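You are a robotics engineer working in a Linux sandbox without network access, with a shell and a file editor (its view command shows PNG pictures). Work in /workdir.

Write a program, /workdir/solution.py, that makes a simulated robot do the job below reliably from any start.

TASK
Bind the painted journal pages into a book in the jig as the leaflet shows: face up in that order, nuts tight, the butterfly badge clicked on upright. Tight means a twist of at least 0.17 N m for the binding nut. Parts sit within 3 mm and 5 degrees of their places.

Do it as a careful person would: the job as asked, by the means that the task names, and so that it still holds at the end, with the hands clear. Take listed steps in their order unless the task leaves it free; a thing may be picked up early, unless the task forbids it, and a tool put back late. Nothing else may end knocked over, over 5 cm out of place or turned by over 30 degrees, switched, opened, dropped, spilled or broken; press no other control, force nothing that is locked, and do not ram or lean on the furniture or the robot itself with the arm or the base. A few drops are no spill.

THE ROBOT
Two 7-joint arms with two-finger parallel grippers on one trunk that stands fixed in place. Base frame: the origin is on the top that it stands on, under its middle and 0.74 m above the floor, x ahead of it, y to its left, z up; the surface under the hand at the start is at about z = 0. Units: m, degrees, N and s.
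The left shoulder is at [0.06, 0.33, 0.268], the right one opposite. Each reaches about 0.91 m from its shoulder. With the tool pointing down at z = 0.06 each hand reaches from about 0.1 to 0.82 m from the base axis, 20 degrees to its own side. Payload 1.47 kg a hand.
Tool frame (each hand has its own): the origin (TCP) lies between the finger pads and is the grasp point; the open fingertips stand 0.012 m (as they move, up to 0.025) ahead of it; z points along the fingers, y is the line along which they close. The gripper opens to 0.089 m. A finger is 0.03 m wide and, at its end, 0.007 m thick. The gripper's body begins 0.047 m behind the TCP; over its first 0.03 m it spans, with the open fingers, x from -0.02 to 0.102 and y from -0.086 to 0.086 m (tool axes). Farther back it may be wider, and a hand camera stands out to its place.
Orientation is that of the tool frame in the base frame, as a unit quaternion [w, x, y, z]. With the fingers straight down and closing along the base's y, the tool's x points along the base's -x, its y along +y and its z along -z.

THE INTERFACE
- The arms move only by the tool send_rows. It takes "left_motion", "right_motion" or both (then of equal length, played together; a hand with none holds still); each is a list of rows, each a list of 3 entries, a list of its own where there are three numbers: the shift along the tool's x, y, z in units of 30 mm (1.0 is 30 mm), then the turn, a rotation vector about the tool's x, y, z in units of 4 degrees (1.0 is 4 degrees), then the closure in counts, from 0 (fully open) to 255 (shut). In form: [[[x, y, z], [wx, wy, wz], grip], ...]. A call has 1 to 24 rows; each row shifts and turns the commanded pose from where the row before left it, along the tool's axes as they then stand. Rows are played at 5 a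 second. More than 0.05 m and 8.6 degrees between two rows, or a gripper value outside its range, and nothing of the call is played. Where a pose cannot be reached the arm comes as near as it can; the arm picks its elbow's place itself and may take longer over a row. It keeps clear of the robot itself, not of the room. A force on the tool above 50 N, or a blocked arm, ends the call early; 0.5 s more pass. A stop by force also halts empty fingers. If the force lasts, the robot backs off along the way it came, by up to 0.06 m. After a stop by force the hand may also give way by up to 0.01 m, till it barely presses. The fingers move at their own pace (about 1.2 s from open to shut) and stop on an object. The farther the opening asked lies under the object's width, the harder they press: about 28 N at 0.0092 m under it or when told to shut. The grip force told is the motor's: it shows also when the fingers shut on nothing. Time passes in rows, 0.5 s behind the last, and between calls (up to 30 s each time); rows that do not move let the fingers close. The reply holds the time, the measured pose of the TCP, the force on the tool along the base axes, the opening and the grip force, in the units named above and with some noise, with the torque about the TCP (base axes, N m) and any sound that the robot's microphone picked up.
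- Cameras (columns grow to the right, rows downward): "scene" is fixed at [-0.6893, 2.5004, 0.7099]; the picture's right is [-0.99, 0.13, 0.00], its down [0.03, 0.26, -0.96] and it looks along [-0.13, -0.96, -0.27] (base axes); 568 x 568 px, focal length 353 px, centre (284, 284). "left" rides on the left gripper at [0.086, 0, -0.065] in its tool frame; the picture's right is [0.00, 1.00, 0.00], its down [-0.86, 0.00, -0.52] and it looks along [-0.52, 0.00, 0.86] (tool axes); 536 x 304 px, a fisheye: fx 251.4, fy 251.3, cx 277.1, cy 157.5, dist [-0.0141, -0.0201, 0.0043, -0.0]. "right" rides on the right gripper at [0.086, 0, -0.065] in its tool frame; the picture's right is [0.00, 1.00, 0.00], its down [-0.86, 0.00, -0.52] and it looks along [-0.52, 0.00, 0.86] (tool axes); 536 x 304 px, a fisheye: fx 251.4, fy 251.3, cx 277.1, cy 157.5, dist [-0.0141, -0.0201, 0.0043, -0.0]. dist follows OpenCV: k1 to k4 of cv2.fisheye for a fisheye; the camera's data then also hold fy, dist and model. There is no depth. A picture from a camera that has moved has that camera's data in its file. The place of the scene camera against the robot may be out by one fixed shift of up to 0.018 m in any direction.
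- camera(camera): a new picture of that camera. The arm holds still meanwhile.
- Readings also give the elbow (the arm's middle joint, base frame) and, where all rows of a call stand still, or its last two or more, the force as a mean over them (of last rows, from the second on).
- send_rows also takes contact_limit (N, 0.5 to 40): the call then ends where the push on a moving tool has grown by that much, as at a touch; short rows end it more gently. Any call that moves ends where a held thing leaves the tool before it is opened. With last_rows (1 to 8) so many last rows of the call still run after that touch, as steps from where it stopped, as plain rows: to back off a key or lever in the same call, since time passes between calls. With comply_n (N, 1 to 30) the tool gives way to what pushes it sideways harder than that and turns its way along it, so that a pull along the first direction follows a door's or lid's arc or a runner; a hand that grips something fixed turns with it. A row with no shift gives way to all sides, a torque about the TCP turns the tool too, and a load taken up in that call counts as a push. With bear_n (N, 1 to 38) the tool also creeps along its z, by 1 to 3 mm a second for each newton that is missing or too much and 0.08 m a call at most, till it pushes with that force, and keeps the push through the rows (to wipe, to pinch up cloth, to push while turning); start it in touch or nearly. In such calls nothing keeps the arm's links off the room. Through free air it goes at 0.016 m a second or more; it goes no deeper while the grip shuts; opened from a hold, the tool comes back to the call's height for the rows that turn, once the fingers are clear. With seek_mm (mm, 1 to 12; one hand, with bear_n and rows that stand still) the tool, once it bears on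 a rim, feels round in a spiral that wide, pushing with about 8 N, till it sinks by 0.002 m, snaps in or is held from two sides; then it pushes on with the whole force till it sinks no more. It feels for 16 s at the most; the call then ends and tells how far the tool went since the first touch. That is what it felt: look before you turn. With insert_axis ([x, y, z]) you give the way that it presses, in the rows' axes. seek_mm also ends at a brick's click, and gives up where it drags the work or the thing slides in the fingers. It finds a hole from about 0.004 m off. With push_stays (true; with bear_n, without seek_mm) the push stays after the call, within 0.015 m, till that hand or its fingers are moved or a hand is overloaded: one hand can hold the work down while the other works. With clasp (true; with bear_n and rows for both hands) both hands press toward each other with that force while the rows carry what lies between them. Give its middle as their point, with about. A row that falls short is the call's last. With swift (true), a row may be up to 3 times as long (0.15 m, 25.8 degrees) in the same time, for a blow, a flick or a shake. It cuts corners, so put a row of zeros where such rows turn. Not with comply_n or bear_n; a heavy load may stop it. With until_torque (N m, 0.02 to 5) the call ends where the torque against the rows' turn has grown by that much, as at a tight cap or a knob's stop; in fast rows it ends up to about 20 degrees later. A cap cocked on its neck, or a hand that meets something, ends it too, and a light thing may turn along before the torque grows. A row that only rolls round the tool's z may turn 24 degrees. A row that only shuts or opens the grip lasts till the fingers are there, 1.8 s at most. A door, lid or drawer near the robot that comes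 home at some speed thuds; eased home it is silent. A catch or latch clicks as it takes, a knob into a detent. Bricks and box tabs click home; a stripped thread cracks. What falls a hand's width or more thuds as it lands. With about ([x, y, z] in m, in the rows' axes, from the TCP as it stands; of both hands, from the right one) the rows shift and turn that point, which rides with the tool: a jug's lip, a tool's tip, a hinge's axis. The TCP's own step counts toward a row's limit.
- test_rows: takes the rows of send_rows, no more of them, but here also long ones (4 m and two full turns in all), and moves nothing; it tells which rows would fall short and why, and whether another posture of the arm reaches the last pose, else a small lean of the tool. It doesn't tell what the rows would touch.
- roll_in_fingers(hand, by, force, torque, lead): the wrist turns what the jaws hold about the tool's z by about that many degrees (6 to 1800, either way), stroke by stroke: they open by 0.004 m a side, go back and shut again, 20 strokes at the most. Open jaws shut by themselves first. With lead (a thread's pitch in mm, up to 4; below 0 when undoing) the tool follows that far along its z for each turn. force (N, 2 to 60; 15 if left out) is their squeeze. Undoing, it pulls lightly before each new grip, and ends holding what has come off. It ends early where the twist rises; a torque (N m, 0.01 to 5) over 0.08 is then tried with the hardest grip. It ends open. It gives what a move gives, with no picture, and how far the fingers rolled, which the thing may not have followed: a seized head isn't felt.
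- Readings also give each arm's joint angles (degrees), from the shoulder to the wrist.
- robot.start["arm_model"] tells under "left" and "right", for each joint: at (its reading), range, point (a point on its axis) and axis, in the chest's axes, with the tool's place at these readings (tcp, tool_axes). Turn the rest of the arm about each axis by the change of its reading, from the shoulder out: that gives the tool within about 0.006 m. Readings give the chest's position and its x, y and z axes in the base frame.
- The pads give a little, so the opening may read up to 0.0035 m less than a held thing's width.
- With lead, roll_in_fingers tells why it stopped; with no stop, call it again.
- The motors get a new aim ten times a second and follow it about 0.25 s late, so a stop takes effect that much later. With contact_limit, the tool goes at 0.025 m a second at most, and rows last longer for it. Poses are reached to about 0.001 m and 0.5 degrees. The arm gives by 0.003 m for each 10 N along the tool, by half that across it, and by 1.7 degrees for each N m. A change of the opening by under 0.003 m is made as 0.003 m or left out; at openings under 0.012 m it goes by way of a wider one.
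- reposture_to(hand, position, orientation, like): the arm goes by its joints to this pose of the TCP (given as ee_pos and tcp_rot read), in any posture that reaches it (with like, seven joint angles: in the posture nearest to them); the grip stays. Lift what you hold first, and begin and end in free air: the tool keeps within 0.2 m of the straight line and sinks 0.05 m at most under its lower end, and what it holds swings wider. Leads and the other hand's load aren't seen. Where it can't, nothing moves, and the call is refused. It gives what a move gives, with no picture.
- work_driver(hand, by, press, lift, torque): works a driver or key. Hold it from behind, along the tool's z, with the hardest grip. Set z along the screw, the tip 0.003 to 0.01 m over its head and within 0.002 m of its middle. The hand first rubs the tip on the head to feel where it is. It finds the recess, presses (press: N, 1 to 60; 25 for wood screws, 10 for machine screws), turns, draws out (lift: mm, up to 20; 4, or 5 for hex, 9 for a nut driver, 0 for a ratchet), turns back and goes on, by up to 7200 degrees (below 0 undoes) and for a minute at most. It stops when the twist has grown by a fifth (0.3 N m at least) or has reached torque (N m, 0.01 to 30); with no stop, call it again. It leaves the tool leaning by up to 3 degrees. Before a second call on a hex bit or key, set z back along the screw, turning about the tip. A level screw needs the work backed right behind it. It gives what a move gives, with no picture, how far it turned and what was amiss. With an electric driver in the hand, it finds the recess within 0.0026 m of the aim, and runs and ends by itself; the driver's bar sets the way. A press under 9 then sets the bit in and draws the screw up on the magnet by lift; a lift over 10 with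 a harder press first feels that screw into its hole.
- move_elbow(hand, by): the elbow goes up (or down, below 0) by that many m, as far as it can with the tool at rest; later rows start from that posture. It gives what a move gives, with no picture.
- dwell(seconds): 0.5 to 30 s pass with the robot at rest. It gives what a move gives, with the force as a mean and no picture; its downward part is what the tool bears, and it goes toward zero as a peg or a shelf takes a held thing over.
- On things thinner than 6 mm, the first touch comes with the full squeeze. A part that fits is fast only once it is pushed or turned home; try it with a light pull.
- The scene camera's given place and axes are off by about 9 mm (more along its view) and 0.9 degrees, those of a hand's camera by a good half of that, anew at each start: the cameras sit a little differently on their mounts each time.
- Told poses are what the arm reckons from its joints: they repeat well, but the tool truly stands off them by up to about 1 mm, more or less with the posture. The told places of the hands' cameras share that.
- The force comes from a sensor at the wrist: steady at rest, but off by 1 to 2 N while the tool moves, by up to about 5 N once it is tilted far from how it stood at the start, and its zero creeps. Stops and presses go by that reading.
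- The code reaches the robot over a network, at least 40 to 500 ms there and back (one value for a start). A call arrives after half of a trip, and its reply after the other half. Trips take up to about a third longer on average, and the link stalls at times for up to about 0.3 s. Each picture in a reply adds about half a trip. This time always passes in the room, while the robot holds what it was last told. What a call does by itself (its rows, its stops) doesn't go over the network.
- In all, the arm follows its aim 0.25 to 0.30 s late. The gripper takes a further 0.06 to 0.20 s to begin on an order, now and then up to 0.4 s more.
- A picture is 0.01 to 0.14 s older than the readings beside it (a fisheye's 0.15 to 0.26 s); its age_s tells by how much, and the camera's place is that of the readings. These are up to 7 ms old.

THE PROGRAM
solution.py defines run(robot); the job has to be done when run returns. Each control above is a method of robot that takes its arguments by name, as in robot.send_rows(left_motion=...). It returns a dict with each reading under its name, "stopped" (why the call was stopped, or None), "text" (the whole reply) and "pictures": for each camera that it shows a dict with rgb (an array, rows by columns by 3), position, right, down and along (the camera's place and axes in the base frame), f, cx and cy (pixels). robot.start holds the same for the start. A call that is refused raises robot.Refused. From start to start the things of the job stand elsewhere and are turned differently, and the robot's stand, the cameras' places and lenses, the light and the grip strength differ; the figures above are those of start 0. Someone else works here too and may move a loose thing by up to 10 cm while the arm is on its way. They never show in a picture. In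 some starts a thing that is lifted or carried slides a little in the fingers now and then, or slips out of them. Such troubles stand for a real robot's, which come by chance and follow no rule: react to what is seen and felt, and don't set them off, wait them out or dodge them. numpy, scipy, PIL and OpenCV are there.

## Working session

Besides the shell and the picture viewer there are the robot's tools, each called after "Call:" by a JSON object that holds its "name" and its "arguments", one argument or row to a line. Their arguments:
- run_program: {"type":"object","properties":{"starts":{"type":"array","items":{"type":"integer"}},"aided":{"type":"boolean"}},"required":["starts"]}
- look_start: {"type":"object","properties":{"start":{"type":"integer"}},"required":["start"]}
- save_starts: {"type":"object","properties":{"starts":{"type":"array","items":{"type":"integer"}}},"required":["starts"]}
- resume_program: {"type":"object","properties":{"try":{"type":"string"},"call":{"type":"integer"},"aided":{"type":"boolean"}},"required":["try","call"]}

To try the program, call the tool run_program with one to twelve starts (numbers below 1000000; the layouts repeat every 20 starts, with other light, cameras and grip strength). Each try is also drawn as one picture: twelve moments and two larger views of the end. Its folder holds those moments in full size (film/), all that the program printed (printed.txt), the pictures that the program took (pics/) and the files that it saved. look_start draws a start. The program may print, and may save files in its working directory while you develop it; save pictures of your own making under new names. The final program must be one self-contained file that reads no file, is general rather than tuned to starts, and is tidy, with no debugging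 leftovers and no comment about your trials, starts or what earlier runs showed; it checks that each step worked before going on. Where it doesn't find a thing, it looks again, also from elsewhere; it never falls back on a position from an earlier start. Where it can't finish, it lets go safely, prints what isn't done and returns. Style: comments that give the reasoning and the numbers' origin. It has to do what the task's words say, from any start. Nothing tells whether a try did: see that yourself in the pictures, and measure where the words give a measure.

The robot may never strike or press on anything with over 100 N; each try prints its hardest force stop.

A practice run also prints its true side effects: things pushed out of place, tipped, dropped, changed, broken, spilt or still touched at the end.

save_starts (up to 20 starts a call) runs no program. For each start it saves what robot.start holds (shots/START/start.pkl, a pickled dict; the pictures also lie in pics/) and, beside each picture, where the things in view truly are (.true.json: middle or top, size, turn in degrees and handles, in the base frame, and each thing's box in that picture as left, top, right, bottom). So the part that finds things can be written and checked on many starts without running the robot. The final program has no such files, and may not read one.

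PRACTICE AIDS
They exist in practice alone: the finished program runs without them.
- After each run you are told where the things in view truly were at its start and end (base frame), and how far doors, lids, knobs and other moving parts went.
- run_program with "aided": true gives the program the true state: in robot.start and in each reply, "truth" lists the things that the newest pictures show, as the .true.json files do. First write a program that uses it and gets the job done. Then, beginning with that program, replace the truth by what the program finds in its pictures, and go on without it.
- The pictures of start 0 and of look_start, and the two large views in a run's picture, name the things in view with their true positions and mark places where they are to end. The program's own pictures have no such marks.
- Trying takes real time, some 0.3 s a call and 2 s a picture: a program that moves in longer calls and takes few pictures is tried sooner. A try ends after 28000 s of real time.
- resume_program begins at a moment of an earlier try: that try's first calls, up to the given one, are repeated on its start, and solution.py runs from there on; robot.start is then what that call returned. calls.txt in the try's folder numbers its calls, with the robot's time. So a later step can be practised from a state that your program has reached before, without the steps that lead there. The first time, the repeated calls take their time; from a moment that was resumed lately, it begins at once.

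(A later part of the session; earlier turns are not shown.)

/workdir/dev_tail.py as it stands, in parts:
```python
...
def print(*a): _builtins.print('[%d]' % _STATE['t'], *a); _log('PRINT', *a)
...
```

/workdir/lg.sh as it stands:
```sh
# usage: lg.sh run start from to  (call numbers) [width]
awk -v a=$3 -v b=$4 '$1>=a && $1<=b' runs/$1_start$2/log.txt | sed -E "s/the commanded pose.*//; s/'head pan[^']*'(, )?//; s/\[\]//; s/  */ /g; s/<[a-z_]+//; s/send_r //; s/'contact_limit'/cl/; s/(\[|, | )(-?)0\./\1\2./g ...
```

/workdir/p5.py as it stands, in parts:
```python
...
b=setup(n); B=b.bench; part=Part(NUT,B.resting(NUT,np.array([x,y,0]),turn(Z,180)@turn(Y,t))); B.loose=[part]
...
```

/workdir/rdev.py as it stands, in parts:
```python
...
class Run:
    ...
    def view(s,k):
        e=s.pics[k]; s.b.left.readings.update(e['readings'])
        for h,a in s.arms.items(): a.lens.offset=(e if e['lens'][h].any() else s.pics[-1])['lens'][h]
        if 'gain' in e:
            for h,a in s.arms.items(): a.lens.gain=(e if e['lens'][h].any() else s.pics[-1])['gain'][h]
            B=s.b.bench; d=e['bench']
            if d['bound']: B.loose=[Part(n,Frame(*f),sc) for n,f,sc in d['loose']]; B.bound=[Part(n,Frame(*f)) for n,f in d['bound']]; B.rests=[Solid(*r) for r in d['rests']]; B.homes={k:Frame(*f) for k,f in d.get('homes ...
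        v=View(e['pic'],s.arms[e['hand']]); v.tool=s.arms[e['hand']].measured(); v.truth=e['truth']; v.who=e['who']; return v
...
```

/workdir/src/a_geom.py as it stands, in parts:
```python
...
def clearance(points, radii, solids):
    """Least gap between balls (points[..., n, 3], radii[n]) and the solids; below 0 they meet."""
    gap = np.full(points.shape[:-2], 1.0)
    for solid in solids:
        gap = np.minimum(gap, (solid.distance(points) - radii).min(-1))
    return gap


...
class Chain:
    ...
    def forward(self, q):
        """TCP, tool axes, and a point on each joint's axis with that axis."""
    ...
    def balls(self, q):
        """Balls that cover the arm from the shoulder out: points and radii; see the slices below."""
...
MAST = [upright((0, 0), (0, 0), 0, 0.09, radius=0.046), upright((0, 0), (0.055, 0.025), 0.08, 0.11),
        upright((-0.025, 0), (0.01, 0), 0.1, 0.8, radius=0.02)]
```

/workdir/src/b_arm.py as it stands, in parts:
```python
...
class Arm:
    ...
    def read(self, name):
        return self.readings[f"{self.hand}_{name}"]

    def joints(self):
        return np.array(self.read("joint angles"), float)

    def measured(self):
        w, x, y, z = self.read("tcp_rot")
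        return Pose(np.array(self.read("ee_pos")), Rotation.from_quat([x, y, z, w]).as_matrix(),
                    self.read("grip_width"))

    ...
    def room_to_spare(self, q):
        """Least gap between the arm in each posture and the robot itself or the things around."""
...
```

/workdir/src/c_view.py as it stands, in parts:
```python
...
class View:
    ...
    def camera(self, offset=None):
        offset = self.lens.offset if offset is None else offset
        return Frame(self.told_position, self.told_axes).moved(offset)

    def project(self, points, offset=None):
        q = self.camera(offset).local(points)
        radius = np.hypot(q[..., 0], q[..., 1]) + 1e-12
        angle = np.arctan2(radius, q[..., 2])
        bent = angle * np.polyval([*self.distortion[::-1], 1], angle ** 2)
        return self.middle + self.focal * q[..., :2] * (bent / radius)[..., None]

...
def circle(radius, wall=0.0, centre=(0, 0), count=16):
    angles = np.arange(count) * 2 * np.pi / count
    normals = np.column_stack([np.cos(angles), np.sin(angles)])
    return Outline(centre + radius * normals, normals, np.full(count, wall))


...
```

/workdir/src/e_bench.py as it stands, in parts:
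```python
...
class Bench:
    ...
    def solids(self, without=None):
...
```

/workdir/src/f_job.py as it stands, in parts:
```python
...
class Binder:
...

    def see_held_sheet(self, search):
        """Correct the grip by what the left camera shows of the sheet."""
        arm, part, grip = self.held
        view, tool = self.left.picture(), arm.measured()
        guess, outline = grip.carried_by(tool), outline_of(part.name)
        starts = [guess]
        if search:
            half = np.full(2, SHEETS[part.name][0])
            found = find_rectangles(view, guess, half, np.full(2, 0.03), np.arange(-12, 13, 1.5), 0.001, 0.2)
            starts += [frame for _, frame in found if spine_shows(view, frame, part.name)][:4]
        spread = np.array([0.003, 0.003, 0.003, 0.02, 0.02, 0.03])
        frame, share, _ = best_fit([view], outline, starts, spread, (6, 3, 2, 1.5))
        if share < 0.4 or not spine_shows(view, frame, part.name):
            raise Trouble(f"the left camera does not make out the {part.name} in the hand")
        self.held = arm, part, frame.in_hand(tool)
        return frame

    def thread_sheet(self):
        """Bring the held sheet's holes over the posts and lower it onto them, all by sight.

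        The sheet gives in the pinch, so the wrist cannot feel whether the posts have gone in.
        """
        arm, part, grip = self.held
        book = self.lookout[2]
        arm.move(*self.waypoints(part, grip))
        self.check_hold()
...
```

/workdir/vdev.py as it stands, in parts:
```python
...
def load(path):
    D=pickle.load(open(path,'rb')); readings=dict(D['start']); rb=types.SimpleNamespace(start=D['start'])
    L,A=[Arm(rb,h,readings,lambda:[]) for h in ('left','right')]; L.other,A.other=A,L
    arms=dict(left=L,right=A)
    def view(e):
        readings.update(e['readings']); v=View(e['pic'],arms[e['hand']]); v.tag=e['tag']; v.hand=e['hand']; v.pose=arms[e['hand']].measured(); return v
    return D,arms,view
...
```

View /workdir/view/out.png

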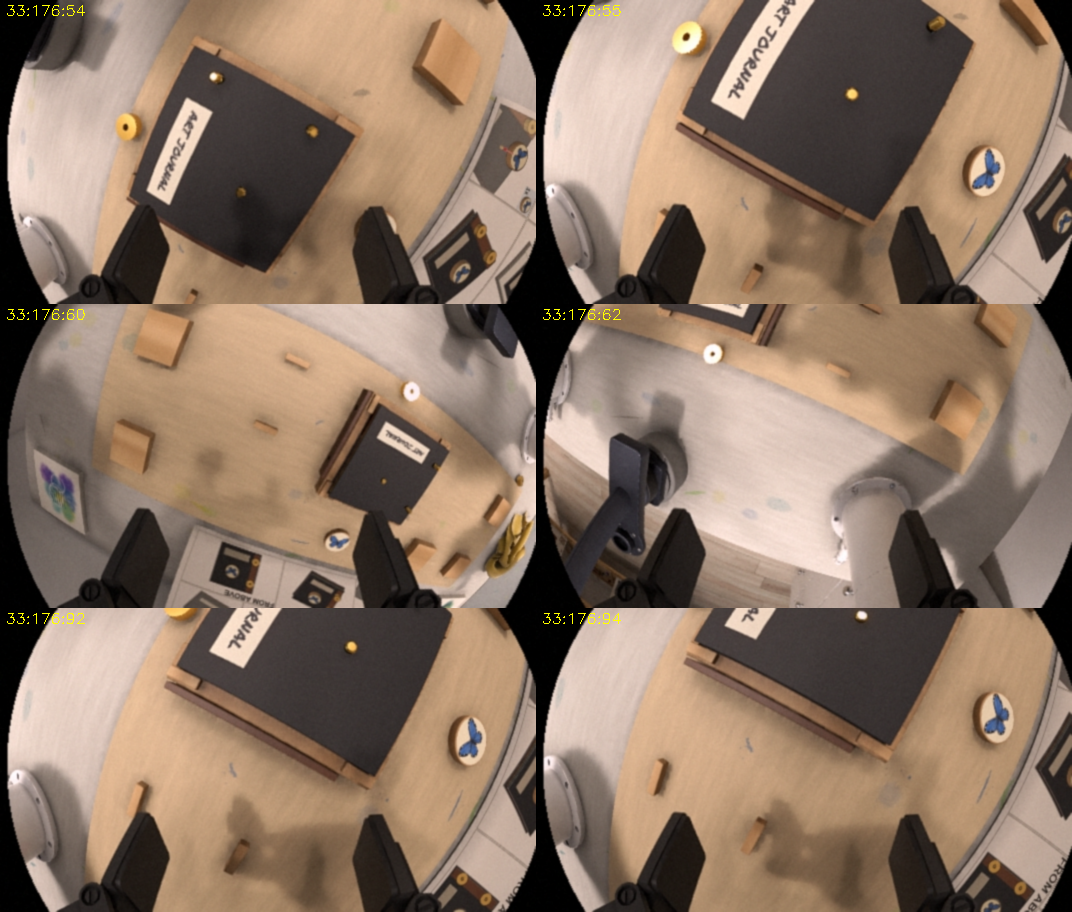

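```bash
cd /workdir && cat src/a_geom.py | sed -n 1,120p
```

```text
from dataclasses import dataclass, field
from functools import partial
from itertools import product
from typing import NamedTuple

import cv2
import numpy as np
from scipy.sparse.csgraph import shortest_path
from scipy.spatial.transform import Rotation

# ---------------------------------------------------------------------------------------------
# The parts (m). Sizes and heights were read off the parts; every place is found in pictures.
# ---------------------------------------------------------------------------------------------
BOARD_TOP = 0.009             # the binding board lies on the table, whose top is z = 0
BOARD_HALF = np.array([0.155, 0.415])
JIG_ON_BOARD = np.array([-0.045, 0.0])
JIG_HALF, FENCE_TOP = 0.076, 0.035
REST_TOP = 0.029              # top of the jig and of the blocks that the sheets lie on
REST_HALF = 0.029             # half the side of such a block
HOLE_ALONG = 0.036            # holes and posts: either side of a sheet's middle, along the spine
HOLE_ACROSS = 0.0525          # ... and this far from the middle toward the spine
HOLE_RADIUS = 0.0035
POST_RADIUS, POST_TOP = 0.0025, 0.060
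STRIP_HALF = np.array([0.0625, 0.010])
STRIP_THICK = 0.005
STRIP_REST_TOP = 0.019        # the strip lies on two small blocks, one under each end
NUT_RADIUS, NUT_HEIGHT = 0.012, 0.011
THREAD_PITCH, THREAD_TRAVEL = 0.001, 0.006   # from where the thread takes down to the strip
BADGE_RADIUS, BADGE_HEIGHT = 0.021, 0.011
BADGE_FACE = 0.020            # radius of its light face; the wooden rim blends into the board
WOOD = np.array([1.12, 1, 0.81])   # the board's red, green and blue, where grey things look grey
STUD = np.array([0.015, -0.010])   # the badge's stud, from the front cover's middle

# Half side and thickness of the sheets, in the leaflet's order from the bottom up.
SHEETS = {"back cover": (0.0655, 0.003), "red page": (0.0625, 0.0025),
          "yellow page": (0.0625, 0.0025), "teal page": (0.0625, 0.0025),
          "white page": (0.0625, 0.0025), "front cover": (0.0655, 0.003)}
STRIP, NUT, BADGE = "spine strip", "nut", "badge"
# Width between the fingers and height of the parts that are taken from above.
SMALL_PARTS = {STRIP: (2 * STRIP_HALF[1], STRIP_THICK), NUT: (2 * NUT_RADIUS, NUT_HEIGHT),
               BADGE: (2 * BADGE_RADIUS, BADGE_HEIGHT)}

X, Y, Z = np.eye(3)
DOWN = np.diag([-1.0, 1.0, -1.0])   # fingers down, closing along y, camera on the robot's side
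FULL_OPENING = 0.089
CAMERA_ON_TOOL = np.array([0.086, 0.0, -0.065])


class Trouble(Exception):
    """A step did not work out; the text says which."""


# ---------------------------------------------------------------------------------------------
# Geometry
# ---------------------------------------------------------------------------------------------
def turn(axis, degrees):
    return Rotation.from_rotvec(np.radians(degrees) * np.asarray(axis, float)).as_matrix()


def rotation_vector(R):
    return Rotation.from_matrix(R).as_rotvec()


def heading(v):
    return np.degrees(np.arctan2(v[1], v[0]))


def wrap(degrees, period=360):
    return (degrees + period / 2) % period - period / 2


def at_height(p, z):
    return np.array([p[0], p[1], z])


class Pose(NamedTuple):
    """A pose of the tool and the opening asked of its fingers."""
    p: np.ndarray
    R: np.ndarray
    opening: float = 0.0

    def shifted(self, by):
        return self._replace(p=self.p + by)

    def raised_to(self, z):
        return self._replace(p=at_height(self.p, z))

    def opened(self, opening):
        return self._replace(opening=opening)

    def turned(self, R, about):
        return Pose(about + R @ (self.p - about), R @ self.R, self.opening)

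    def toward(self, goal, count):
        """Equal steps along the straight line to goal, the last one being goal."""
        swing = rotation_vector(self.R.T @ goal.R)
        return [Pose(self.p + (goal.p - self.p) * s,
                     self.R @ Rotation.from_rotvec(swing * s).as_matrix(), goal.opening)
                for s in np.arange(1, count + 1) / count]

    def steps_to(self, goal, shift, degrees):
        swing = np.degrees(np.linalg.norm(rotation_vector(self.R.T @ goal.R)))
        return int(max(1, np.ceil(np.linalg.norm(goal.p - self.p) / shift), np.ceil(swing / degrees)))


class Frame(NamedTuple):
    """A place and axes; for a part, the middle of its top face, with y toward the spine."""
    p: np.ndarray
    R: np.ndarray

    def point(self, local):
        local = np.asarray(local, float)
        return self.p + local @ self.R[:, :local.shape[-1]].T

    def local(self, point):
        return (point - self.p) @ self.R

    def moved(self, by):
        """Shifted (m) and turned (rad) by six numbers, along its own axes."""
        return Frame(self.point(by[:3]), self.R @ Rotation.from_rotvec(by[3:]).as_matrix())
```

```bash
cd /workdir && n=$(grep "red page on" runs/033_start162/log.txt | awk '{print $1}' | head -1); sh lg.sh 033 162 $((n+10)) $((n+105)) 165 | awk '/fit see_held/{if(p==$1)next; p=$1} {print}' | sed 's/| TRUE.*\(yellow\)/| T \1/; s/thread_sheet/th/; s/see_held_sheet/shs/' | head -110
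```

```text
 145 216.6 look_at camera right #24
 145 216.6 fit examine [.4091 .3158 .0315] y-3.0 tilt0.0 sh0.92 | T yellow [.409 .315 .03] y-93.0 t0 z[.029 .032]
 146 219.7 take_sheet r [.406 .2549 .199] w .0887 F [-.3 .5 .2] 
 147 222.1 take_sheet repost r [.4365 .233 .1999] w .0887 F [-.5 .6 .5] [3 39 57 104 -18 21 -118] 
 149 223.3 take_sheet r [.4371 .2327 .1222] w .0887 F [-.8 .5 -.2] 
 151 224.5 check_still_there camera right #25
 151 224.5 fit check_still_there [.409 .3156 .0315] y-3.2 tilt0.0 sh0.90 | T yellow [.409 .315 .03] y-93.0 t0 z[.029 .032]
 152 226.9 take_sheet r [.4371 .2335 .0725] w .0279 F [-.6 .2 .6] 
 153 229.2 take_sheet r {cl: 5} [.438 .2555 .0446] w .0279 F [-.9 .3 .1] 
 154 230.6 take_sheet r [.4381 .2546 .0746] w .0279 F [-1.0 .7 .0] 
 155 232.1 take_sheet r [.4381 .2554 .0754] w .0028 F [-1.2 1.2 .7] 
 156 233.5 take_sheet r [.4374 .2556 .1347] w .0025 F [-1.4 .7 -.2] 
 157 237.4 th r [.3679 -.143 .1308] w .0025 F [-1.6 1.0 -.1] 
 158 240.4 go_to_lookout repost l [.2842 .0893 .2003] w .0887 F [.1 .1 -.3] [19 -39 18 158 38 53 -78] 
 160 242.0 go_to_lookout l [.2853 .0902 .0827] w .0887 F [.3 -.1 -.3] 
 161 243.4 th r [.3154 -.0923 .0988] w .0025 F [-1.1 .9 -.3] 
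 163 244.5 shs camera left #26
 163 244.5 fit shs [ .2816 -.0178 .0857] y-0.1 tilt10.0 sh0.25 | T yellow [.283 -.017 .085] y-90.0 t10 z[.073 .098]
 164 246.2 th r [.3182 -.0956 .0883] w .0025 F [-1.7 .8 -.2] ['the right forearm leant on something up to 8 N']
 165 247.1 th r [.3182 -.0957 .0882] w .0025 F [-1.6 .9 -.3] 
 166 248.0 th r [.3186 -.0943 .0888] w .0025 F [-1.4 1.2 .8] ['the right forearm leant on something up to 8 N']
 167 248.9 th r [.318 -.0951 .0885] w .0025 F [-1.3 1.1 .0] ['the right forearm leant on something up to 7 N']
 169 250.1 shs camera left #27
 169 250.1 fit shs [ .2835 -.0188 .076 ] y-0.1 tilt9.6 sh0.95 | T yellow [.286 -.019 .075] y-90.0 t10 z[.062 .087]
 170 252.1 th r {cl: 5} [.3179 -.095 .0883] w .0025 F [-1.3 .9 -.7] ['the right forearm leant on something up to 76 N' 'hardest press of base trunk or arm 
 172 253.3 shs camera left #28
 172 253.3 fit shs [ .2834 -.0186 .075 ] y0.1 tilt9.7 sh0.94 | T yellow [.286 -.019 .074] y-90.0 t11 z[.06 .088]
 173 254.5 th r [.318 -.0952 .0979] w .0025 F [-1.4 1.0 -.2] ['the right forearm leant on something up to 5 N' 'hardest press of base trunk or arm so far: 
 173 254.5 PRINT the yellow page did not go onto the posts
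 174 255.6 make_safe l [.2851 .0902 .0999] w .0887 F [.4 -.1 -.2] ['hardest press of base trunk or arm so far: 75 N' 'stops so far: 1']
 176 259.5 th r [.3714 -.1461 .1316] w .0025 F [-1.7 .8 -.5] ['hardest press of base trunk or arm so far: 75 N' 'stops so far: 1']
 177 260.6 go_to_lookout l [.2852 .0905 .2001] w .0887 F [.4 .1 .1] ['hardest press of base trunk or arm so far: 75 N' 'stops so far: 1']
 178 261.5 go_to_lookout repost l [.2849 .0899 .2003] w .0887 F [.2 .2 -.2] [19 -39 18 158 38 53 -78] ['hardest press of base trunk or arm so far: 75 N' 'stops so fa
 180 263.0 go_to_lookout l [.2845 .0895 .0825] w .0887 F [.2 -.2 -.5] ['hardest press of base trunk or arm so far: 75 N' 'stops so far: 1']
 182 264.1 th camera left #29
 182 264.1 fit th [ .2834 -.0198 .06 ] y-0.2 tilt0.0 sh0.81 | TRUE back c [.286 -.02 .044] y-90.0 t0 z[.029 .06]
 183 265.9 th r [.3181 -.096 .0996] w .0025 F [-1.6 1.2 -.2] ['hardest press of base trunk or arm so far: 75 N' 'stops so far: 1']
 185 267.0 shs camera left #30
 185 267.0 fit shs [ .2836 -.0198 .0873] y-0.1 tilt9.6 sh0.95 | T yellow [.286 -.02 .086] y-90.0 t10 z[.073 .099]
 186 268.7 th r [.318 -.0958 .0884] w .0025 F [-1.6 .2 .1] ['hardest press of base trunk or arm so far: 75 N' 'stops so far: 1']
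 187 269.6 th r [.3181 -.0959 .0893] w .0025 F [-1.5 1.1 .1] ['hardest press of base trunk or arm so far: 75 N' 'stops so far: 1']
 188 270.5 th r [.3178 -.0945 .089] w .0025 F [-1.7 1.0 -.2] ['hardest press of base trunk or arm so far: 75 N' 'stops so far: 1']
 189 271.4 th r [.3179 -.0945 .0891] w .0025 F [-1.9 1.0 -.3] ['hardest press of base trunk or arm so far: 75 N' 'stops so far: 1']
 191 272.6 shs camera left #31
 191 272.6 fit shs [ .283 -.0184 .0764] y-0.1 tilt9.9 sh0.94 | T yellow [.286 -.019 .075] y-90.0 t11 z[.062 .088]
 192 274.0 th r [.3181 -.0957 .0884] w .0025 F [-1.9 .5 -.3] ['hardest press of base trunk or arm so far: 75 N' 'stops so far: 1']
 193 274.9 th r [.3179 -.0956 .0885] w .0025 F [-1.6 .7 -.5] ['hardest press of base trunk or arm so far: 75 N' 'stops so far: 1']
 194 275.8 th r [.3186 -.095 .0883] w .0025 F [-1.7 .8 -.4] ['hardest press of base trunk or arm so far: 75 N' 'stops so far: 1']
 196 277.0 shs camera left #32
 196 277.0 fit shs [ .2839 -.0186 .0763] y-0.1 tilt9.7 sh0.92 | T yellow [.286 -.019 .075] y-90.0 t10 z[.062 .088]
 197 278.9 th r {cl: 5} [.3183 -.0949 .088] w .0025 F [-2.0 1.0 -.2] ['the right forearm leant on something up to 58 N' 'hardest press of base trunk or arm
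 199 280.1 shs camera left #33
 199 280.1 fit shs [ .2836 -.0186 .0752] y0.0 tilt9.9 sh0.93 | T yellow [.286 -.019 .074] y-90.0 t10 z[.061 .087]
 200 281.4 th r [.3186 -.0947 .0987] w .0025 F [-1.6 .7 -.2] ['the right forearm leant on something up to 5 N' 'hardest press of base trunk or arm so far: 
 200 281.4 PRINT the yellow page did not go onto the posts
 201 282.4 make_safe l [.2842 .0896 .0998] w .0887 F [-.2 .2 -.1] ['hardest press of base trunk or arm so far: 75 N' 'stops so far: 2']
 203 286.4 th r [.3715 -.1448 .1313] w .0025 F [-1.4 .8 -.1] ['hardest press of base trunk or arm so far: 75 N' 'stops so far: 2']
 204 287.8 go_to_lookout l [.2843 .0903 .2004] w .0887 F [-.1 .1 -.2] ['hardest press of base trunk or arm so far: 75 N' 'stops so far: 2']
 205 288.7 go_to_lookout repost l [.2847 .0897 .2003] w .0887 F [.2 .2 -.4] [19 -39 18 158 38 53 -78] ['hardest press of base trunk or arm so far: 75 N' 'stops so fa
 207 290.2 go_to_lookout l [.2855 .0899 .0829] w .0887 F [.0 .1 -.1] ['hardest press of base trunk or arm so far: 75 N' 'stops so far: 2']
 208 291.4 th r [.3179 -.0948 .0992] w .0025 F [-1.4 1.0 -.5] ['hardest press of base trunk or arm so far: 75 N' 'stops so far: 2']
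 210 292.7 shs camera left #34
 210 292.7 fit shs [ .2832 -.0186 .0863] y0.0 tilt9.9 sh0.95 | T yellow [.286 -.019 .085] y-90.0 t11 z[.072 .098]
 211 294.4 th r [.318 -.0946 .0889] w .0025 F [-1.3 .9 -.2] ['hardest press of base trunk or arm so far: 75 N' 'stops so far: 2']
 213 295.6 shs camera left #35
 213 295.6 fit shs [ .2833 -.0186 .0759] y0.1 tilt9.9 sh0.96 | T yellow [.286 -.019 .075] y-90.0 t11 z[.062 .088]
 214 297.7 th r {cl: 5} [.3179 -.0952 .087] w .0025 F [-1.4 .8 -.5] ['the right forearm leant on something up to 67 N' 'hardest press of base trunk or arm 
 216 298.9 shs camera left #36
 216 298.9 fit shs [ .2831 -.0186 .0733] y0.2 tilt10.1 sh0.91 | T yellow [.286 -.019 .072] y-90.0 t11 z[.058 .086]
 217 300.1 th r [.3178 -.0948 .0986] w .0025 F [-1.2 .5 -.5] ['the right forearm leant on something up to 5 N' 'hardest press of base trunk or arm so far: 
 217 300.1 PRINT the yellow page did not go onto the posts
 218 301.2 make_safe l [.2851 .0898 .1001] w .0887 F [.2 -.1 -.1] ['hardest press of base trunk or arm so far: 75 N' 'stops so far: 3']
 220 306.6 return_sheet r [.4061 .1675 .1312] w .0136 F [-1.0 -1.9 -.5] ['hardest press of base trunk or arm so far: 75 N' 'stops so far: 4 the hardest at 50 N' 'sto
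 221 307.9 return_sheet r {cl: 5} [.4145 .1671 .1263] w .0115 F [2.1 -1.3 -2.8] ['hardest press of base trunk or arm so far: 75 N' 'stops so far: 4 the hardest at 50
 222 309.7 withdraw r [.4144 .1671 .1265] w .0279 F [-1.1 -.1 .0] ['hardest press of base trunk or arm so far: 75 N' 'stops so far: 4 the hardest at 50 N']
 223 312.0 withdraw r [.4163 .1949 .1223] w .0279 F [.0 .5 2.1] ['hardest press of base trunk or arm so far: 75 N' 'stops so far: 5 the hardest at 58 N' 'stopped in 
 223 312.0 PRINT the right hand did not get where it was sent: stopped in row 8 (left hand): the force on the tool passed its limit at 58 N (the readings are from af
 224 313.4 look_at l [.2952 .1367 .192] w .0887 F [.2 -.1 .1] ['hardest press of base trunk or arm so far: 75 N' 'stops so far: 5 the hardest at 58 N']
 226 314.7 look_at l {cl: 5} [.2981 .1359 .1994] w .0887 F [.1 .1 -.4] ['hardest press of base trunk or arm so far: 75 N' 'stops so far: 5 the hardest at 58 N']
 227 316.9 look_at repost l [.2798 .5751 .3005] w .0887 F [.4 .0 .2] [-50 -29 1 132 1 77 -94] ['hardest press of base trunk or arm so far: 75 N' 'stops so far: 5 the
 229 317.9 look_at l [.2798 .5748 .3001] w .0887 F [.3 .0 .0] ['hardest press of base trunk or arm so far: 75 N' 'stops so far: 5 the hardest at 58 N']
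 230 319.2 look_at r [.4188 .1934 .1961] w .0279 F [-1.3 .8 .3] ['hardest press of base trunk or arm so far: 75 N' 'stops so far: 5 the hardest at 58 N']
 232 320.3 look_at r {cl: 5} [.4202 .1947 .2006] w .0279 F [-1.1 .9 .3] ['hardest press of base trunk or arm so far: 75 N' 'stops so far: 5 the hardest at 58 N']
 233 323.1 look_at repost r [.3271 .0966 .7299] w .0279 F [-.9 1.5 1.3] [51 -25 0 110 -52 0 -115] ['hardest press of base trunk or arm so far: 75 N' 'stops so far: 5
 234 326.1 look_at repost r [.4383 .2647 .2006] w .0279 F [-.1 .5 -.1] [50 45 4 60 17 68 -73] ['hardest press of base trunk or arm so far: 75 N' 'stops so far: 5 the
 236 327.5 look_at r [.4386 .2645 .1411] w .0279 F [.0 .6 -.3] ['hardest press of base trunk or arm so far: 75 N' 'stops so far: 5 the hardest at 58 N']
 237 329.2 look_at r [.4385 .2646 .1415] w .0887 F [-.4 .4 -.2] ['hardest press of base trunk or arm so far: 75 N' 'stops so far: 5 the hardest at 58 N']
 239 330.4 look_at camera right #37
```

```bash
cd /workdir && sed -n 120,290p src/a_geom.py
```

```text
        return Frame(self.point(by[:3]), self.R @ Rotation.from_rotvec(by[3:]).as_matrix())

    def in_hand(self, tool):
        """This frame in the tool's axes: how the part is gripped."""
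        return Frame((self.p - tool.p) @ tool.R, tool.R.T @ self.R)

    def carried_by(self, tool):
        """For a grip: where the part is with the tool at that pose."""
        return Frame(tool.p + tool.R @ self.p, tool.R @ self.R)

    def tool_for(self, part):
        """For a grip: the pose of the tool that puts the part there."""
        R = part.R @ self.R.T
        return Pose(part.p - R @ self.p, R)

    @property
    def yaw(self):
        return heading(self.R[:, 0])


def level(p, z, yaw=0.0):
    return Frame(at_height(p, z), turn(Z, yaw))


@dataclass
class Solid:
    """A box whose upright edges are rounded by radius; with no width, it is a cylinder."""
    centre: np.ndarray
    half: tuple
    R: np.ndarray = field(default_factory=lambda: np.eye(3))
    radius: float = 0.0

    def distance(self, points):
        d = np.abs((points - self.centre) @ self.R) - self.half
        side = self.outside(d[..., 0], d[..., 1]) - self.radius
        return self.outside(side, d[..., 2])

    @staticmethod
    def outside(a, b):
        return np.hypot(np.maximum(a, 0), np.maximum(b, 0)) + np.minimum(np.maximum(a, b), 0)


def upright(centre, half, low, high, R=np.eye(3), radius=0.0):
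    return Solid(at_height(centre, (low + high) / 2), (*half, (high - low) / 2), R, radius)


def clearance(points, radii, solids):
    """Least gap between balls (points[..., n, 3], radii[n]) and the solids; below 0 they meet."""
    gap = np.full(points.shape[:-2], 1.0)
    for solid in solids:
        gap = np.minimum(gap, (solid.distance(points) - radii).min(-1))
    return gap


def tip_reach(opening):
    """How far the fingertips stand ahead of the TCP: they swing on links of 55 mm."""
    return np.sqrt(0.055 ** 2 - (opening / 2 - 0.009) ** 2) - 0.0299


def finger_points(opening):
    """Points on the left and right finger, shape (2, n, 3), in the tool frame.

    The pairs are (distance behind the tip, thickness there): a thin tip, a thicker shank, and the
    linkage that bulges out toward the knuckle.
    """
    profile = [(0, 0.0065), (0.006, 0.0065), (0.012, 0.0125), (0.022, 0.0125), (0.034, 0.0125),
               (0.048, 0.031), (0.063, 0.051)]
    one = np.array([[x, min(opening / 2 + y, 0.086), tip_reach(opening) - back]
                    for back, thick in profile for y in (0, thick)
                    for x in (-0.015, -0.005, 0.005, 0.015)])
    return np.array([one, one * [1, -1, 1]])


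# Balls (x, y, z, radius) that cover the gripper's body, its side block and the camera.
HAND_BALLS = np.array([[0, 0.025, -0.075, 0.028], [0, -0.025, -0.075, 0.028],
                       [0, 0.014, -0.110, 0.037], [0, -0.014, -0.110, 0.037],
                       [-0.032, 0, -0.100, 0.025], [0.055, 0, -0.085, 0.020],
                       [0.088, 0, -0.067, 0.022]])


def hand_clearance(poses, solids):
    """Least gap between the hand and the solids at each of the poses."""
    balls = {w: np.vstack([np.pad(finger_points(w).reshape(-1, 3), ((0, 0), (0, 1))), HAND_BALLS])
             for w in {pose.opening for pose in poses}}
    points = np.array([pose.p + balls[pose.opening][:, :3] @ pose.R.T for pose in poses])
    return clearance(points, balls[poses[0].opening][:, 3], solids)


class Chain:
    """Kinematics of one arm, for many postures (rows of joint angles in degrees) at once."""

    def __init__(self, start, hand):
        model = start["arm_model"][hand]
        chest, origin = np.array(start["chest axes"]), np.array(start["chest position"])
        self.home = np.array(model["at"], float)
        self.limits = np.array(model["range"], float).T
        self.points = origin + np.array(model["point"]) @ chest
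        self.axes = np.array(model["axis"]) @ chest
        self.axes /= np.linalg.norm(self.axes, axis=1, keepdims=True)
        self.tcp = origin + np.array(model["tcp"]) @ chest
        self.tool = Rotation.from_matrix((np.array(model["tool_axes"]) @ chest).T).as_matrix()
        self.shoulder = self.points[0]

    def forward(self, q):
        """TCP, tool axes, and a point on each joint's axis with that axis."""
        R, shift = np.tile(np.eye(3), (len(q), 1, 1)), np.zeros((len(q), 3))
        points, axes = [], []
        for point, axis, angle in zip(self.points, self.axes, np.radians(q - self.home).T):
            points.append(R @ point + shift)
            axes.append(R @ axis)
            R = R @ Rotation.from_rotvec(angle[:, None] * axis).as_matrix()
            shift = points[-1] - R @ point
        return R @ self.tcp + shift, R @ self.tool, np.stack(points, 1), np.stack(axes, 1)

    def solve(self, q, p, R, rounds):
        """Postures near q that reach the poses (damped least squares), and what error is left."""
        for _ in range(rounds):
            tcp, tool, points, axes = self.forward(q)
            error = np.hstack([p - tcp, 0.2 * rotation_vector(R @ tool.transpose(0, 2, 1))])
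            J = np.concatenate([np.cross(axes, tcp[:, None] - points), 0.2 * axes], 2)
            damped = J.transpose(0, 2, 1) @ J + 1e-4 * np.eye(6)
            step = np.degrees(J @ np.linalg.solve(damped, error[..., None]))[..., 0]
            q = q + step * np.minimum(1, 25 / (np.abs(step).max(1, keepdims=True) + 1e-9))
        return q, np.linalg.norm(error, axis=1)

    def seeds(self, pose, awkward):
        """First guesses, by the swing of the elbow and the bend and roll of the wrist.

        As a rule the elbow is up. Close to its own column the arm has to fold it sideways, and may flip the wrist.
        """
        way = np.sign(self.axes[0, 2]) * heading(pose.p - 0.2 * pose.R[:, 2] - self.shoulder)
        kinds = list(product((-40, 0, 40), ((-70, 55), (0, 55), (70, 55))))
        if awkward:
            kinds += product((-130, -80, 80, 130), ((-150, -45), (0, 55), (150, -45)))
        return np.array([[way + swing, 10, -swing, 120, *wrist, roll] for swing, wrist in kinds for roll in (-90, 90)], float)

    def margin(self, q):
        """Degrees left to the nearest joint limit.

        The elbow counts as stretched at 35 degrees. Toward 175 the forearm nears the shoulder, and each
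        degree is a long way for the hand; beyond that it is for the robot to say whether it gets there.
        """
        ends = np.minimum(q - self.limits[0], self.limits[1] - q)[..., [0, 1, 2, 4, 5, 6]]
        elbow = q[..., 3]
        return np.minimum.reduce([ends.min(-1), elbow - 35, np.maximum(2 * (175 - elbow), 0.1 * (180 - elbow))])

    def balls(self, q):
        """Balls that cover the arm from the shoulder out: points and radii; see the slices below."""
        tcp, tool, joints, axes = self.forward(q)
        shoulder, top, elbow, wrist, flange = (joints[:, i] for i in (1, 2, 3, 4, 6))
        bulge = shoulder + 0.065 * self.axes[0, 2] * axes[:, 1]   # the motor housing, on the inner side
        bend = wrist + axes[:, 4] * np.sum((elbow - wrist) * axes[:, 4], 1, keepdims=True)
        balls = [(bulge, 0.055), (bulge + 0.3 * (top - shoulder), 0.055), (elbow, 0.06)]
        balls += [(shoulder + (top - shoulder) * s, 0.055) for s in (0, 0.33, 0.66, 1)]
        balls += [(bend + (wrist - bend) * s, 0.05) for s in (0, 0.2, 0.4, 0.6, 0.8, 1)]
        balls += [(flange - back * tool[:, :, 2], 0.043) for back in (0.1, 0.05, 0)]
        balls += [(tcp + tool @ ball[:3], ball[3]) for ball in HAND_BALLS]
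        balls += [(tcp + tool @ [0, y, -0.02], 0.025) for y in (-0.03, 0.03)]
        return np.stack([point for point, _ in balls], 1), np.array([radius for _, radius in balls])


BULGE, FROM_WRIST, LINKS = slice(0, 2), slice(11, None), slice(0, 16)


# The camera mast between the arms: its foot, the bracket above that, and the pole.
MAST = [upright((0, 0), (0, 0), 0, 0.09, radius=0.046), upright((0, 0), (0.055, 0.025), 0.08, 0.11),
        upright((-0.025, 0), (0.01, 0), 0.1, 0.8, radius=0.02)]
```

```bash
cd /workdir && for f in runs/03[0-3]_start*/log.txt runs/029_start*/log.txt; do c=$(grep -c "leant\|on the other arm\|hand on" $f); [ $c -gt 0 ] && echo $f $c $(grep -o "the [a-z]* [a-z ]* leant on [a-z ]* up to [0-9]* N" $f | sort | uniq -c | sort -k11 -n | tail -2 | tr -s ' '); done; grep "^ 170 " runs/033_start162/log.txt | cut -c1-700; python3 - <<'E'
import sys; sys.argv=['x']
exec(open('/workdir/rdev.py').read())
R=Run(33,162); v=R.view(27); b=R.b
q=b.right.joints(); print(q, b.right.measured())
tcp,tool,j,ax=b.right.chain.forward(q[None]); print(j[0]); print('spare',b.right.room_to_spare(q[None]))
P,r=b.right.chain.balls(q[None])
for i,(p,rr) in enumerate(zip(P[0],r)): print(i,p,rr, 'solids %.3f'%clearance(p[None],rr,b.bench.solids()), 'col %.3f'%clearance(p[None],rr,b.right.column),'mast %.3f'%clearance(p[None],rr,MAST))
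print([(p.name,p.frame.p) for p in b.bench.loose])
E
ls runs/033_start162/ runs/033_start162/film
```

```text
runs/030_start129/log.txt 7
runs/033_start162/log.txt 13
 170  252.1 thread_sheet<bind_sheet send_r r {'contact_limit': 5} [0.3179, -0.095, 0.0883] w 0.0025 F [-1.3, 0.9, -0.7]  ['the right forearm leant on something, up to 76 N', 'hardest press of base, trunk or arm so far: 75 N', 'stops so far: 1', 'stopped in row 6 (right hand): the arm was blocked (forearm on something outside); the commanded pose is now the measured one']
[-103.6  100.    48.8  160.9  -58.2   28.  -167. ] Pose(p=array([ 0.3182, -0.0952,  0.0885]), R=array([[-1.    ,  0.0023,  0.0097],
       [ 0.01  ,  0.1733,  0.9848],
       [ 0.0005,  0.9849, -0.1733]]), opening=0.0025)
[[ 0.0598 -0.33    0.268 ]
 [ 0.0598 -0.33    0.268 ]
 [-0.008  -0.6105  0.217 ]
 [ 0.0318 -0.6139  0.1831]
 [ 0.2413 -0.3404  0.1147]
 [ 0.2413 -0.3404  0.1147]
 [ 0.3164 -0.2428  0.1148]]
spare [0.0237]
0 [ 0.123  -0.3452  0.268 ] 0.055 solids 0.204 col -0.042 mast 0.297
1 [ 0.1027 -0.4294  0.2527] 0.055 solids 0.198 col 0.001 mast 0.370
2 [ 0.0318 -0.6139  0.1831] 0.06 solids 0.123 col 0.173 mast 0.516
3 [ 0.0598 -0.33    0.268 ] 0.055 solids 0.213 col -0.087 mast 0.263
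4 [ 0.0375 -0.4225  0.2512] 0.055 solids 0.196 col -0.012 mast 0.351
5 [ 0.0151 -0.5151  0.2344] 0.055 solids 0.179 col 0.083 mast 0.436
6 [-0.008  -0.6105  0.217 ] 0.055 solids 0.162 col 0.182 mast 0.524
7 [ 0.0814 -0.6429  0.1312] 0.05 solids 0.081 col 0.212 mast 0.553
8 [ 0.1134 -0.5824  0.1279] 0.05 solids 0.078 col 0.156 mast 0.499
9 [ 0.1454 -0.5219  0.1246] 0.05 solids 0.075 col 0.108 mast 0.447
10 [ 0.1773 -0.4614  0.1213] 0.05 solids 0.065 col 0.074 mast 0.399
11 [ 0.2093 -0.4009  0.118 ] 0.05 solids 0.042 col 0.063 mast 0.356
12 [ 0.2413 -0.3404  0.1147] 0.05 solids 0.036 col 0.080 mast 0.316
13 [ 0.3153 -0.3413  0.1321] 0.043 solids 0.061 col 0.161 mast 0.367
14 [ 0.3158 -0.292   0.1235] 0.043 solids 0.052 col 0.164 mast 0.331
15 [ 0.3164 -0.2428  0.1148] 0.043 solids 0.056 col 0.176 mast 0.297
16 [ 0.3172 -0.1648  0.1265] 0.028 solids 0.006 col 0.226 mast 0.270
17 [ 0.3171 -0.1734  0.0773] 0.028 solids 0.026 col 0.216 mast 0.273
18 [ 0.3168 -0.2012  0.1217] 0.037 solids 0.034 col 0.198 mast 0.279
19 [ 0.3167 -0.206   0.0941] 0.037 solids 0.033 col 0.196 mast 0.281
20 [ 0.3489 -0.1941  0.1062] 0.025 solids 0.042 col 0.242 mast 0.314
21 [ 0.262  -0.1784  0.1036] 0.02 solids 0.035 col 0.181 mast 0.238
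22 [ 0.2292 -0.1603  0.1005] 0.022 solids 0.038 col 0.166 mast 0.199
23 [ 0.3176 -0.1201  0.0629] 0.025 solids 0.013 col 0.247 mast 0.255
24 [ 0.3177 -0.1098  0.122 ] 0.025 solids -0.023 col 0.262 mast 0.251
[('yellow page', array([ 0.336 , -0.0687,  0.1191])), ('teal page', array([0.2513, 0.3168, 0.0315])), ('white page', array([0.4073, 0.1621, 0.0315])), ('front cover', array([ 0.4088, -0.3542,  0.032 ])), ('spine strip', array([ 0.2673, -0.1892,  0.024 ])), ('nut', array([0.1626, 0.1147, 0.02  ])), ('nut', array([ 0.2765, -0.1381,  0.02  ])), ('badge', array([ 0.4107, -0.126 ,  0.02  ]))]
runs/033_start162/:
calls.txt
data.pkl
film
film.png
log.txt
pics
printed.txt
solution.py

runs/033_start162/film:
00_0s.png
01_44s.png
02_88s.png
03_143s.png
04_197s.png
05_271s.png
06_396s.png
07_577s.png
08_789s.png
09_967s.png
10_1178s.png
11_1373s.png
```

```bash
cd /workdir && python3 - <<'E'
import sys; sys.argv=['x']
exec(open('/workdir/rdev.py').read())
R=Run(33,162); ims=[]
for k in (7,5,3,1):
    v=R.view(k); im=np.clip(v.rgb,0,255).astype(np.uint8).copy(); im=cv2.resize(im,None,fx=1.3,fy=1.3)
    sg=-1 if k>3 else 1
    for x in np.arange(-0.1,0.61,0.1):
        for y in np.arange(0.4,0.81,0.1):
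            p=np.array([x,sg*y,0]); c=v.camera()
            px=v.project(p)*1.3
            if 0<px[0]<690 and 0<px[1]<390: cv2.circle(im,tuple(int(a) for a in px),2,(255,0,0),-1); cv2.putText(im,'%d,%d'%(round(x*10),round(sg*y*10)),tuple(int(a) for a in px),0,.33,(255,0,0))
    ims.append(im)
cv2.imwrite('view/out.png',np.vstack([np.hstack(ims[:2]),np.hstack(ims[2:])])[...,::-1])
E
```

```text
(no output)
```

View /workdir/view/out.png

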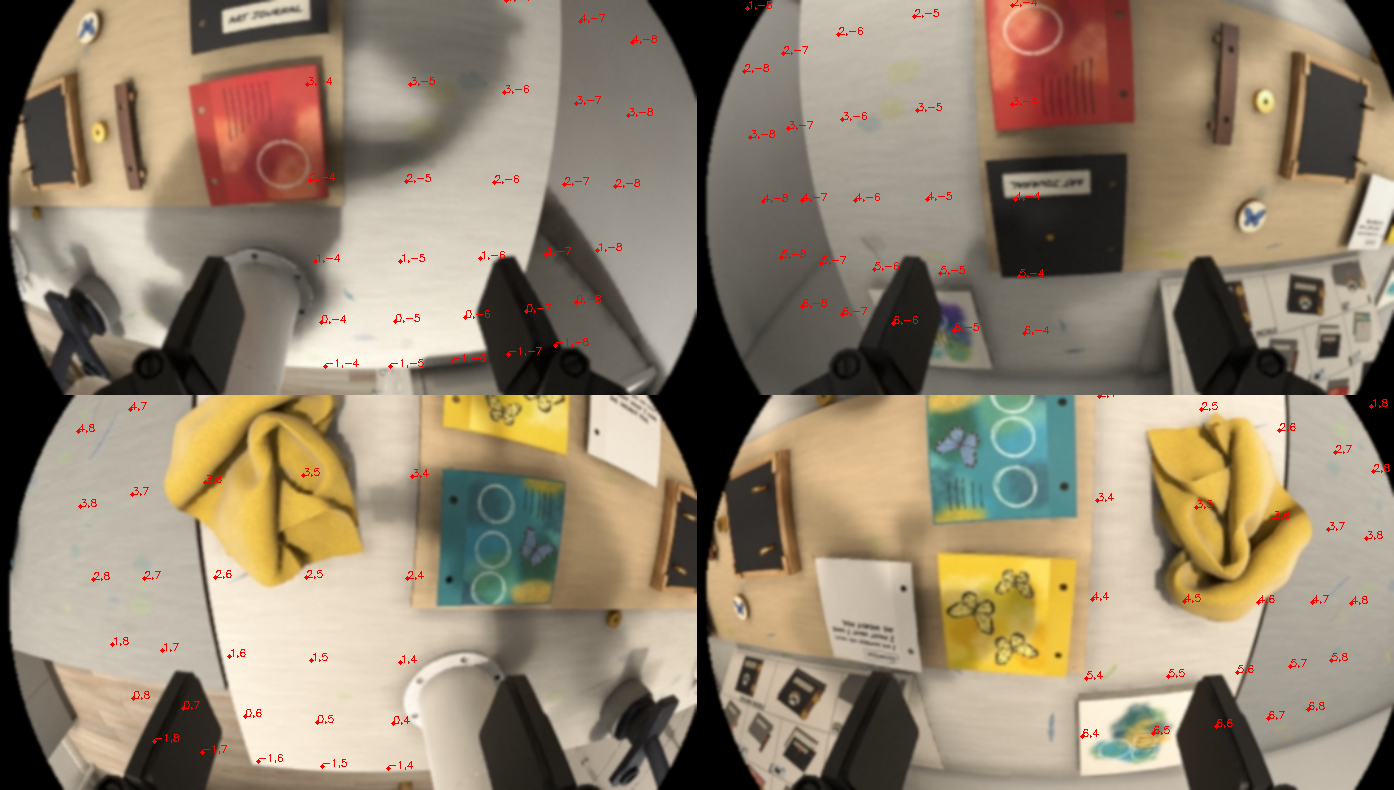

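View /workdir/runs/033_start162/film/05_271s.png

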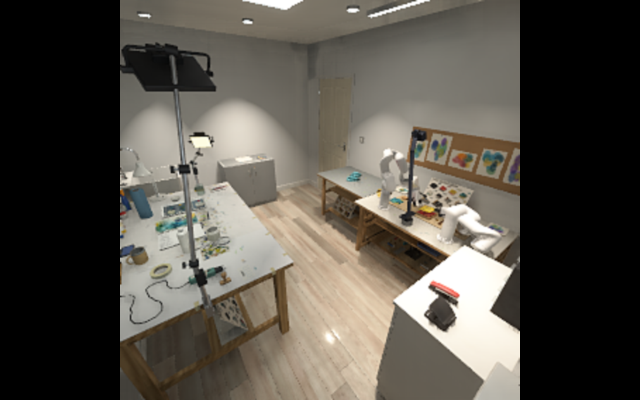

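```bash
cd /workdir && ls shots | tr '\n' ' '; python3 - <<'E'
import pickle,glob,numpy as np,json,cv2
ims=[]
for s in range(20):
    try: d=pickle.load(open(f'/workdir/shots/{s}/start.pkl','rb'))
    except Exception as e: print(s,e); continue
    p=d['pictures']['scene']
    t=json.load(open(glob.glob(f'/workdir/shots/{s}/pics/*scene.true.json')[0]))
    t=t if isinstance(t,list) else t.get('things',t)
    print(s,np.round(p['position'],2),np.round(p['along'],2),p['rgb'].shape)
E
```

```text
0 1 10 11 12 13 14 15 16 17 18 19 2 3 4 5 6 7 8 9 0 [-0.69  2.5   0.71] [-0.13 -0.96 -0.27] (568, 568, 3)
1 [-1.01  2.72  1.53] [ 0.04 -0.82 -0.57] (568, 568, 3)
2 [-1.57 -0.67  1.47] [ 0.46  0.61 -0.65] (568, 568, 3)
3 [-0.83  2.57  0.95] [ 0.04 -0.93 -0.37] (568, 568, 3)
4 [-1.17  2.54  0.51] [ 0.06 -0.98 -0.2 ] (568, 568, 3)
5 [-1.7  -0.62  1.48] [ 0.49  0.57 -0.66] (568, 568, 3)
6 [-0.08 -0.02  0.76] [ 0.46 -0.13 -0.88] (568, 568, 3)
7 [-1.87 -0.87  1.16] [ 0.55  0.67 -0.5 ] (568, 568, 3)
8 [-1.82 -0.77  1.14] [ 0.55  0.67 -0.5 ] (568, 568, 3)
9 [-0.09 -0.01  0.76] [ 0.39 -0.06 -0.92] (568, 568, 3)
10 [-0.09 -0.02  0.76] [ 0.43 -0.11 -0.89] (568, 568, 3)
11 [-1.59 -0.91  1.28] [ 0.47  0.69 -0.55] (568, 568, 3)
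12 [-0.09 -0.    0.76] [ 0.43 -0.02 -0.9 ] (568, 568, 3)
13 [-1.86 -0.79  1.14] [ 0.57  0.66 -0.5 ] (568, 568, 3)
14 [-1.6  -0.86  1.39] [ 0.45  0.66 -0.6 ] (568, 568, 3)
15 [-0.85  2.31  0.59] [-0.12 -0.95 -0.28] (568, 568, 3)
16 [-1.59 -0.86  1.27] [ 0.47  0.69 -0.54] (568, 568, 3)
17 [-1.87 -0.7   1.13] [ 0.57  0.66 -0.49] (568, 568, 3)
18 [-1.84 -0.82  1.21] [ 0.54  0.66 -0.52] (568, 568, 3)
19 [-1.75 -0.85  1.13] [ 0.53  0.7  -0.48] (568, 568, 3)
```

```bash
cd /workdir && cat > cab.py <<'E'
import pickle,glob,numpy as np,json,cv2,sys
def pr(p,P):
    d=np.array(P)-np.array(p['position']); z=d@np.array(p['along'])
    return np.array([p['cx']+p['f']*(d@np.array(p['right']))/z,p['cy']+p['f']*(d@np.array(p['down']))/z])
ims=[]
for s,(cx,cy) in ((2,(.0,-.7)),(1,(0,-.7)),(11,(0,-.7)),(4,(0,-.7))):
    d=pickle.load(open(f'/workdir/shots/{s}/start.pkl','rb')); p=d['pictures']['scene']
    c=pr(p,[cx,cy,.1]); h=80 if s in(2,11) else 50; sc=460/(2*h)
    M=np.array([[sc,0,-(c[0]-h)*sc],[0,sc,-(c[1]-h)*sc]])
    im=cv2.warpAffine(p['rgb'].astype(np.uint8),M,(460,460),flags=cv2.INTER_CUBIC)
    for x in (-.1,0,.1):
        for y in (-.6,-.7,-.8):
            q=M@np.r_[pr(p,[x,y,.16]),1]; cv2.circle(im,(int(q[0]),int(q[1])),2,(255,0,0),-1); cv2.putText(im,'%d,%d'%(round(x*10),round(y*10)),(int(q[0]),int(q[1])),0,.33,(255,0,0))
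    cv2.putText(im,str(s),(5,15),0,.5,(255,255,0)); ims.append(im); print(s,M.round(2).tolist())
cv2.imwrite('view/out.png',np.vstack([np.hstack(ims[:2]),np.hstack(ims[2:])])[...,::-1])
E
python3 cab.py
```

```text
2 [[2.88, 0.0, -1305.67], [0.0, 2.88, -836.3]]
1 [[4.6, 0.0, -572.17], [0.0, 4.6, -609.3]]
11 [[2.88, 0.0, -1276.12], [0.0, 2.88, -812.78]]
4 [[4.6, 0.0, -576.35], [0.0, 4.6, -949.88]]
```

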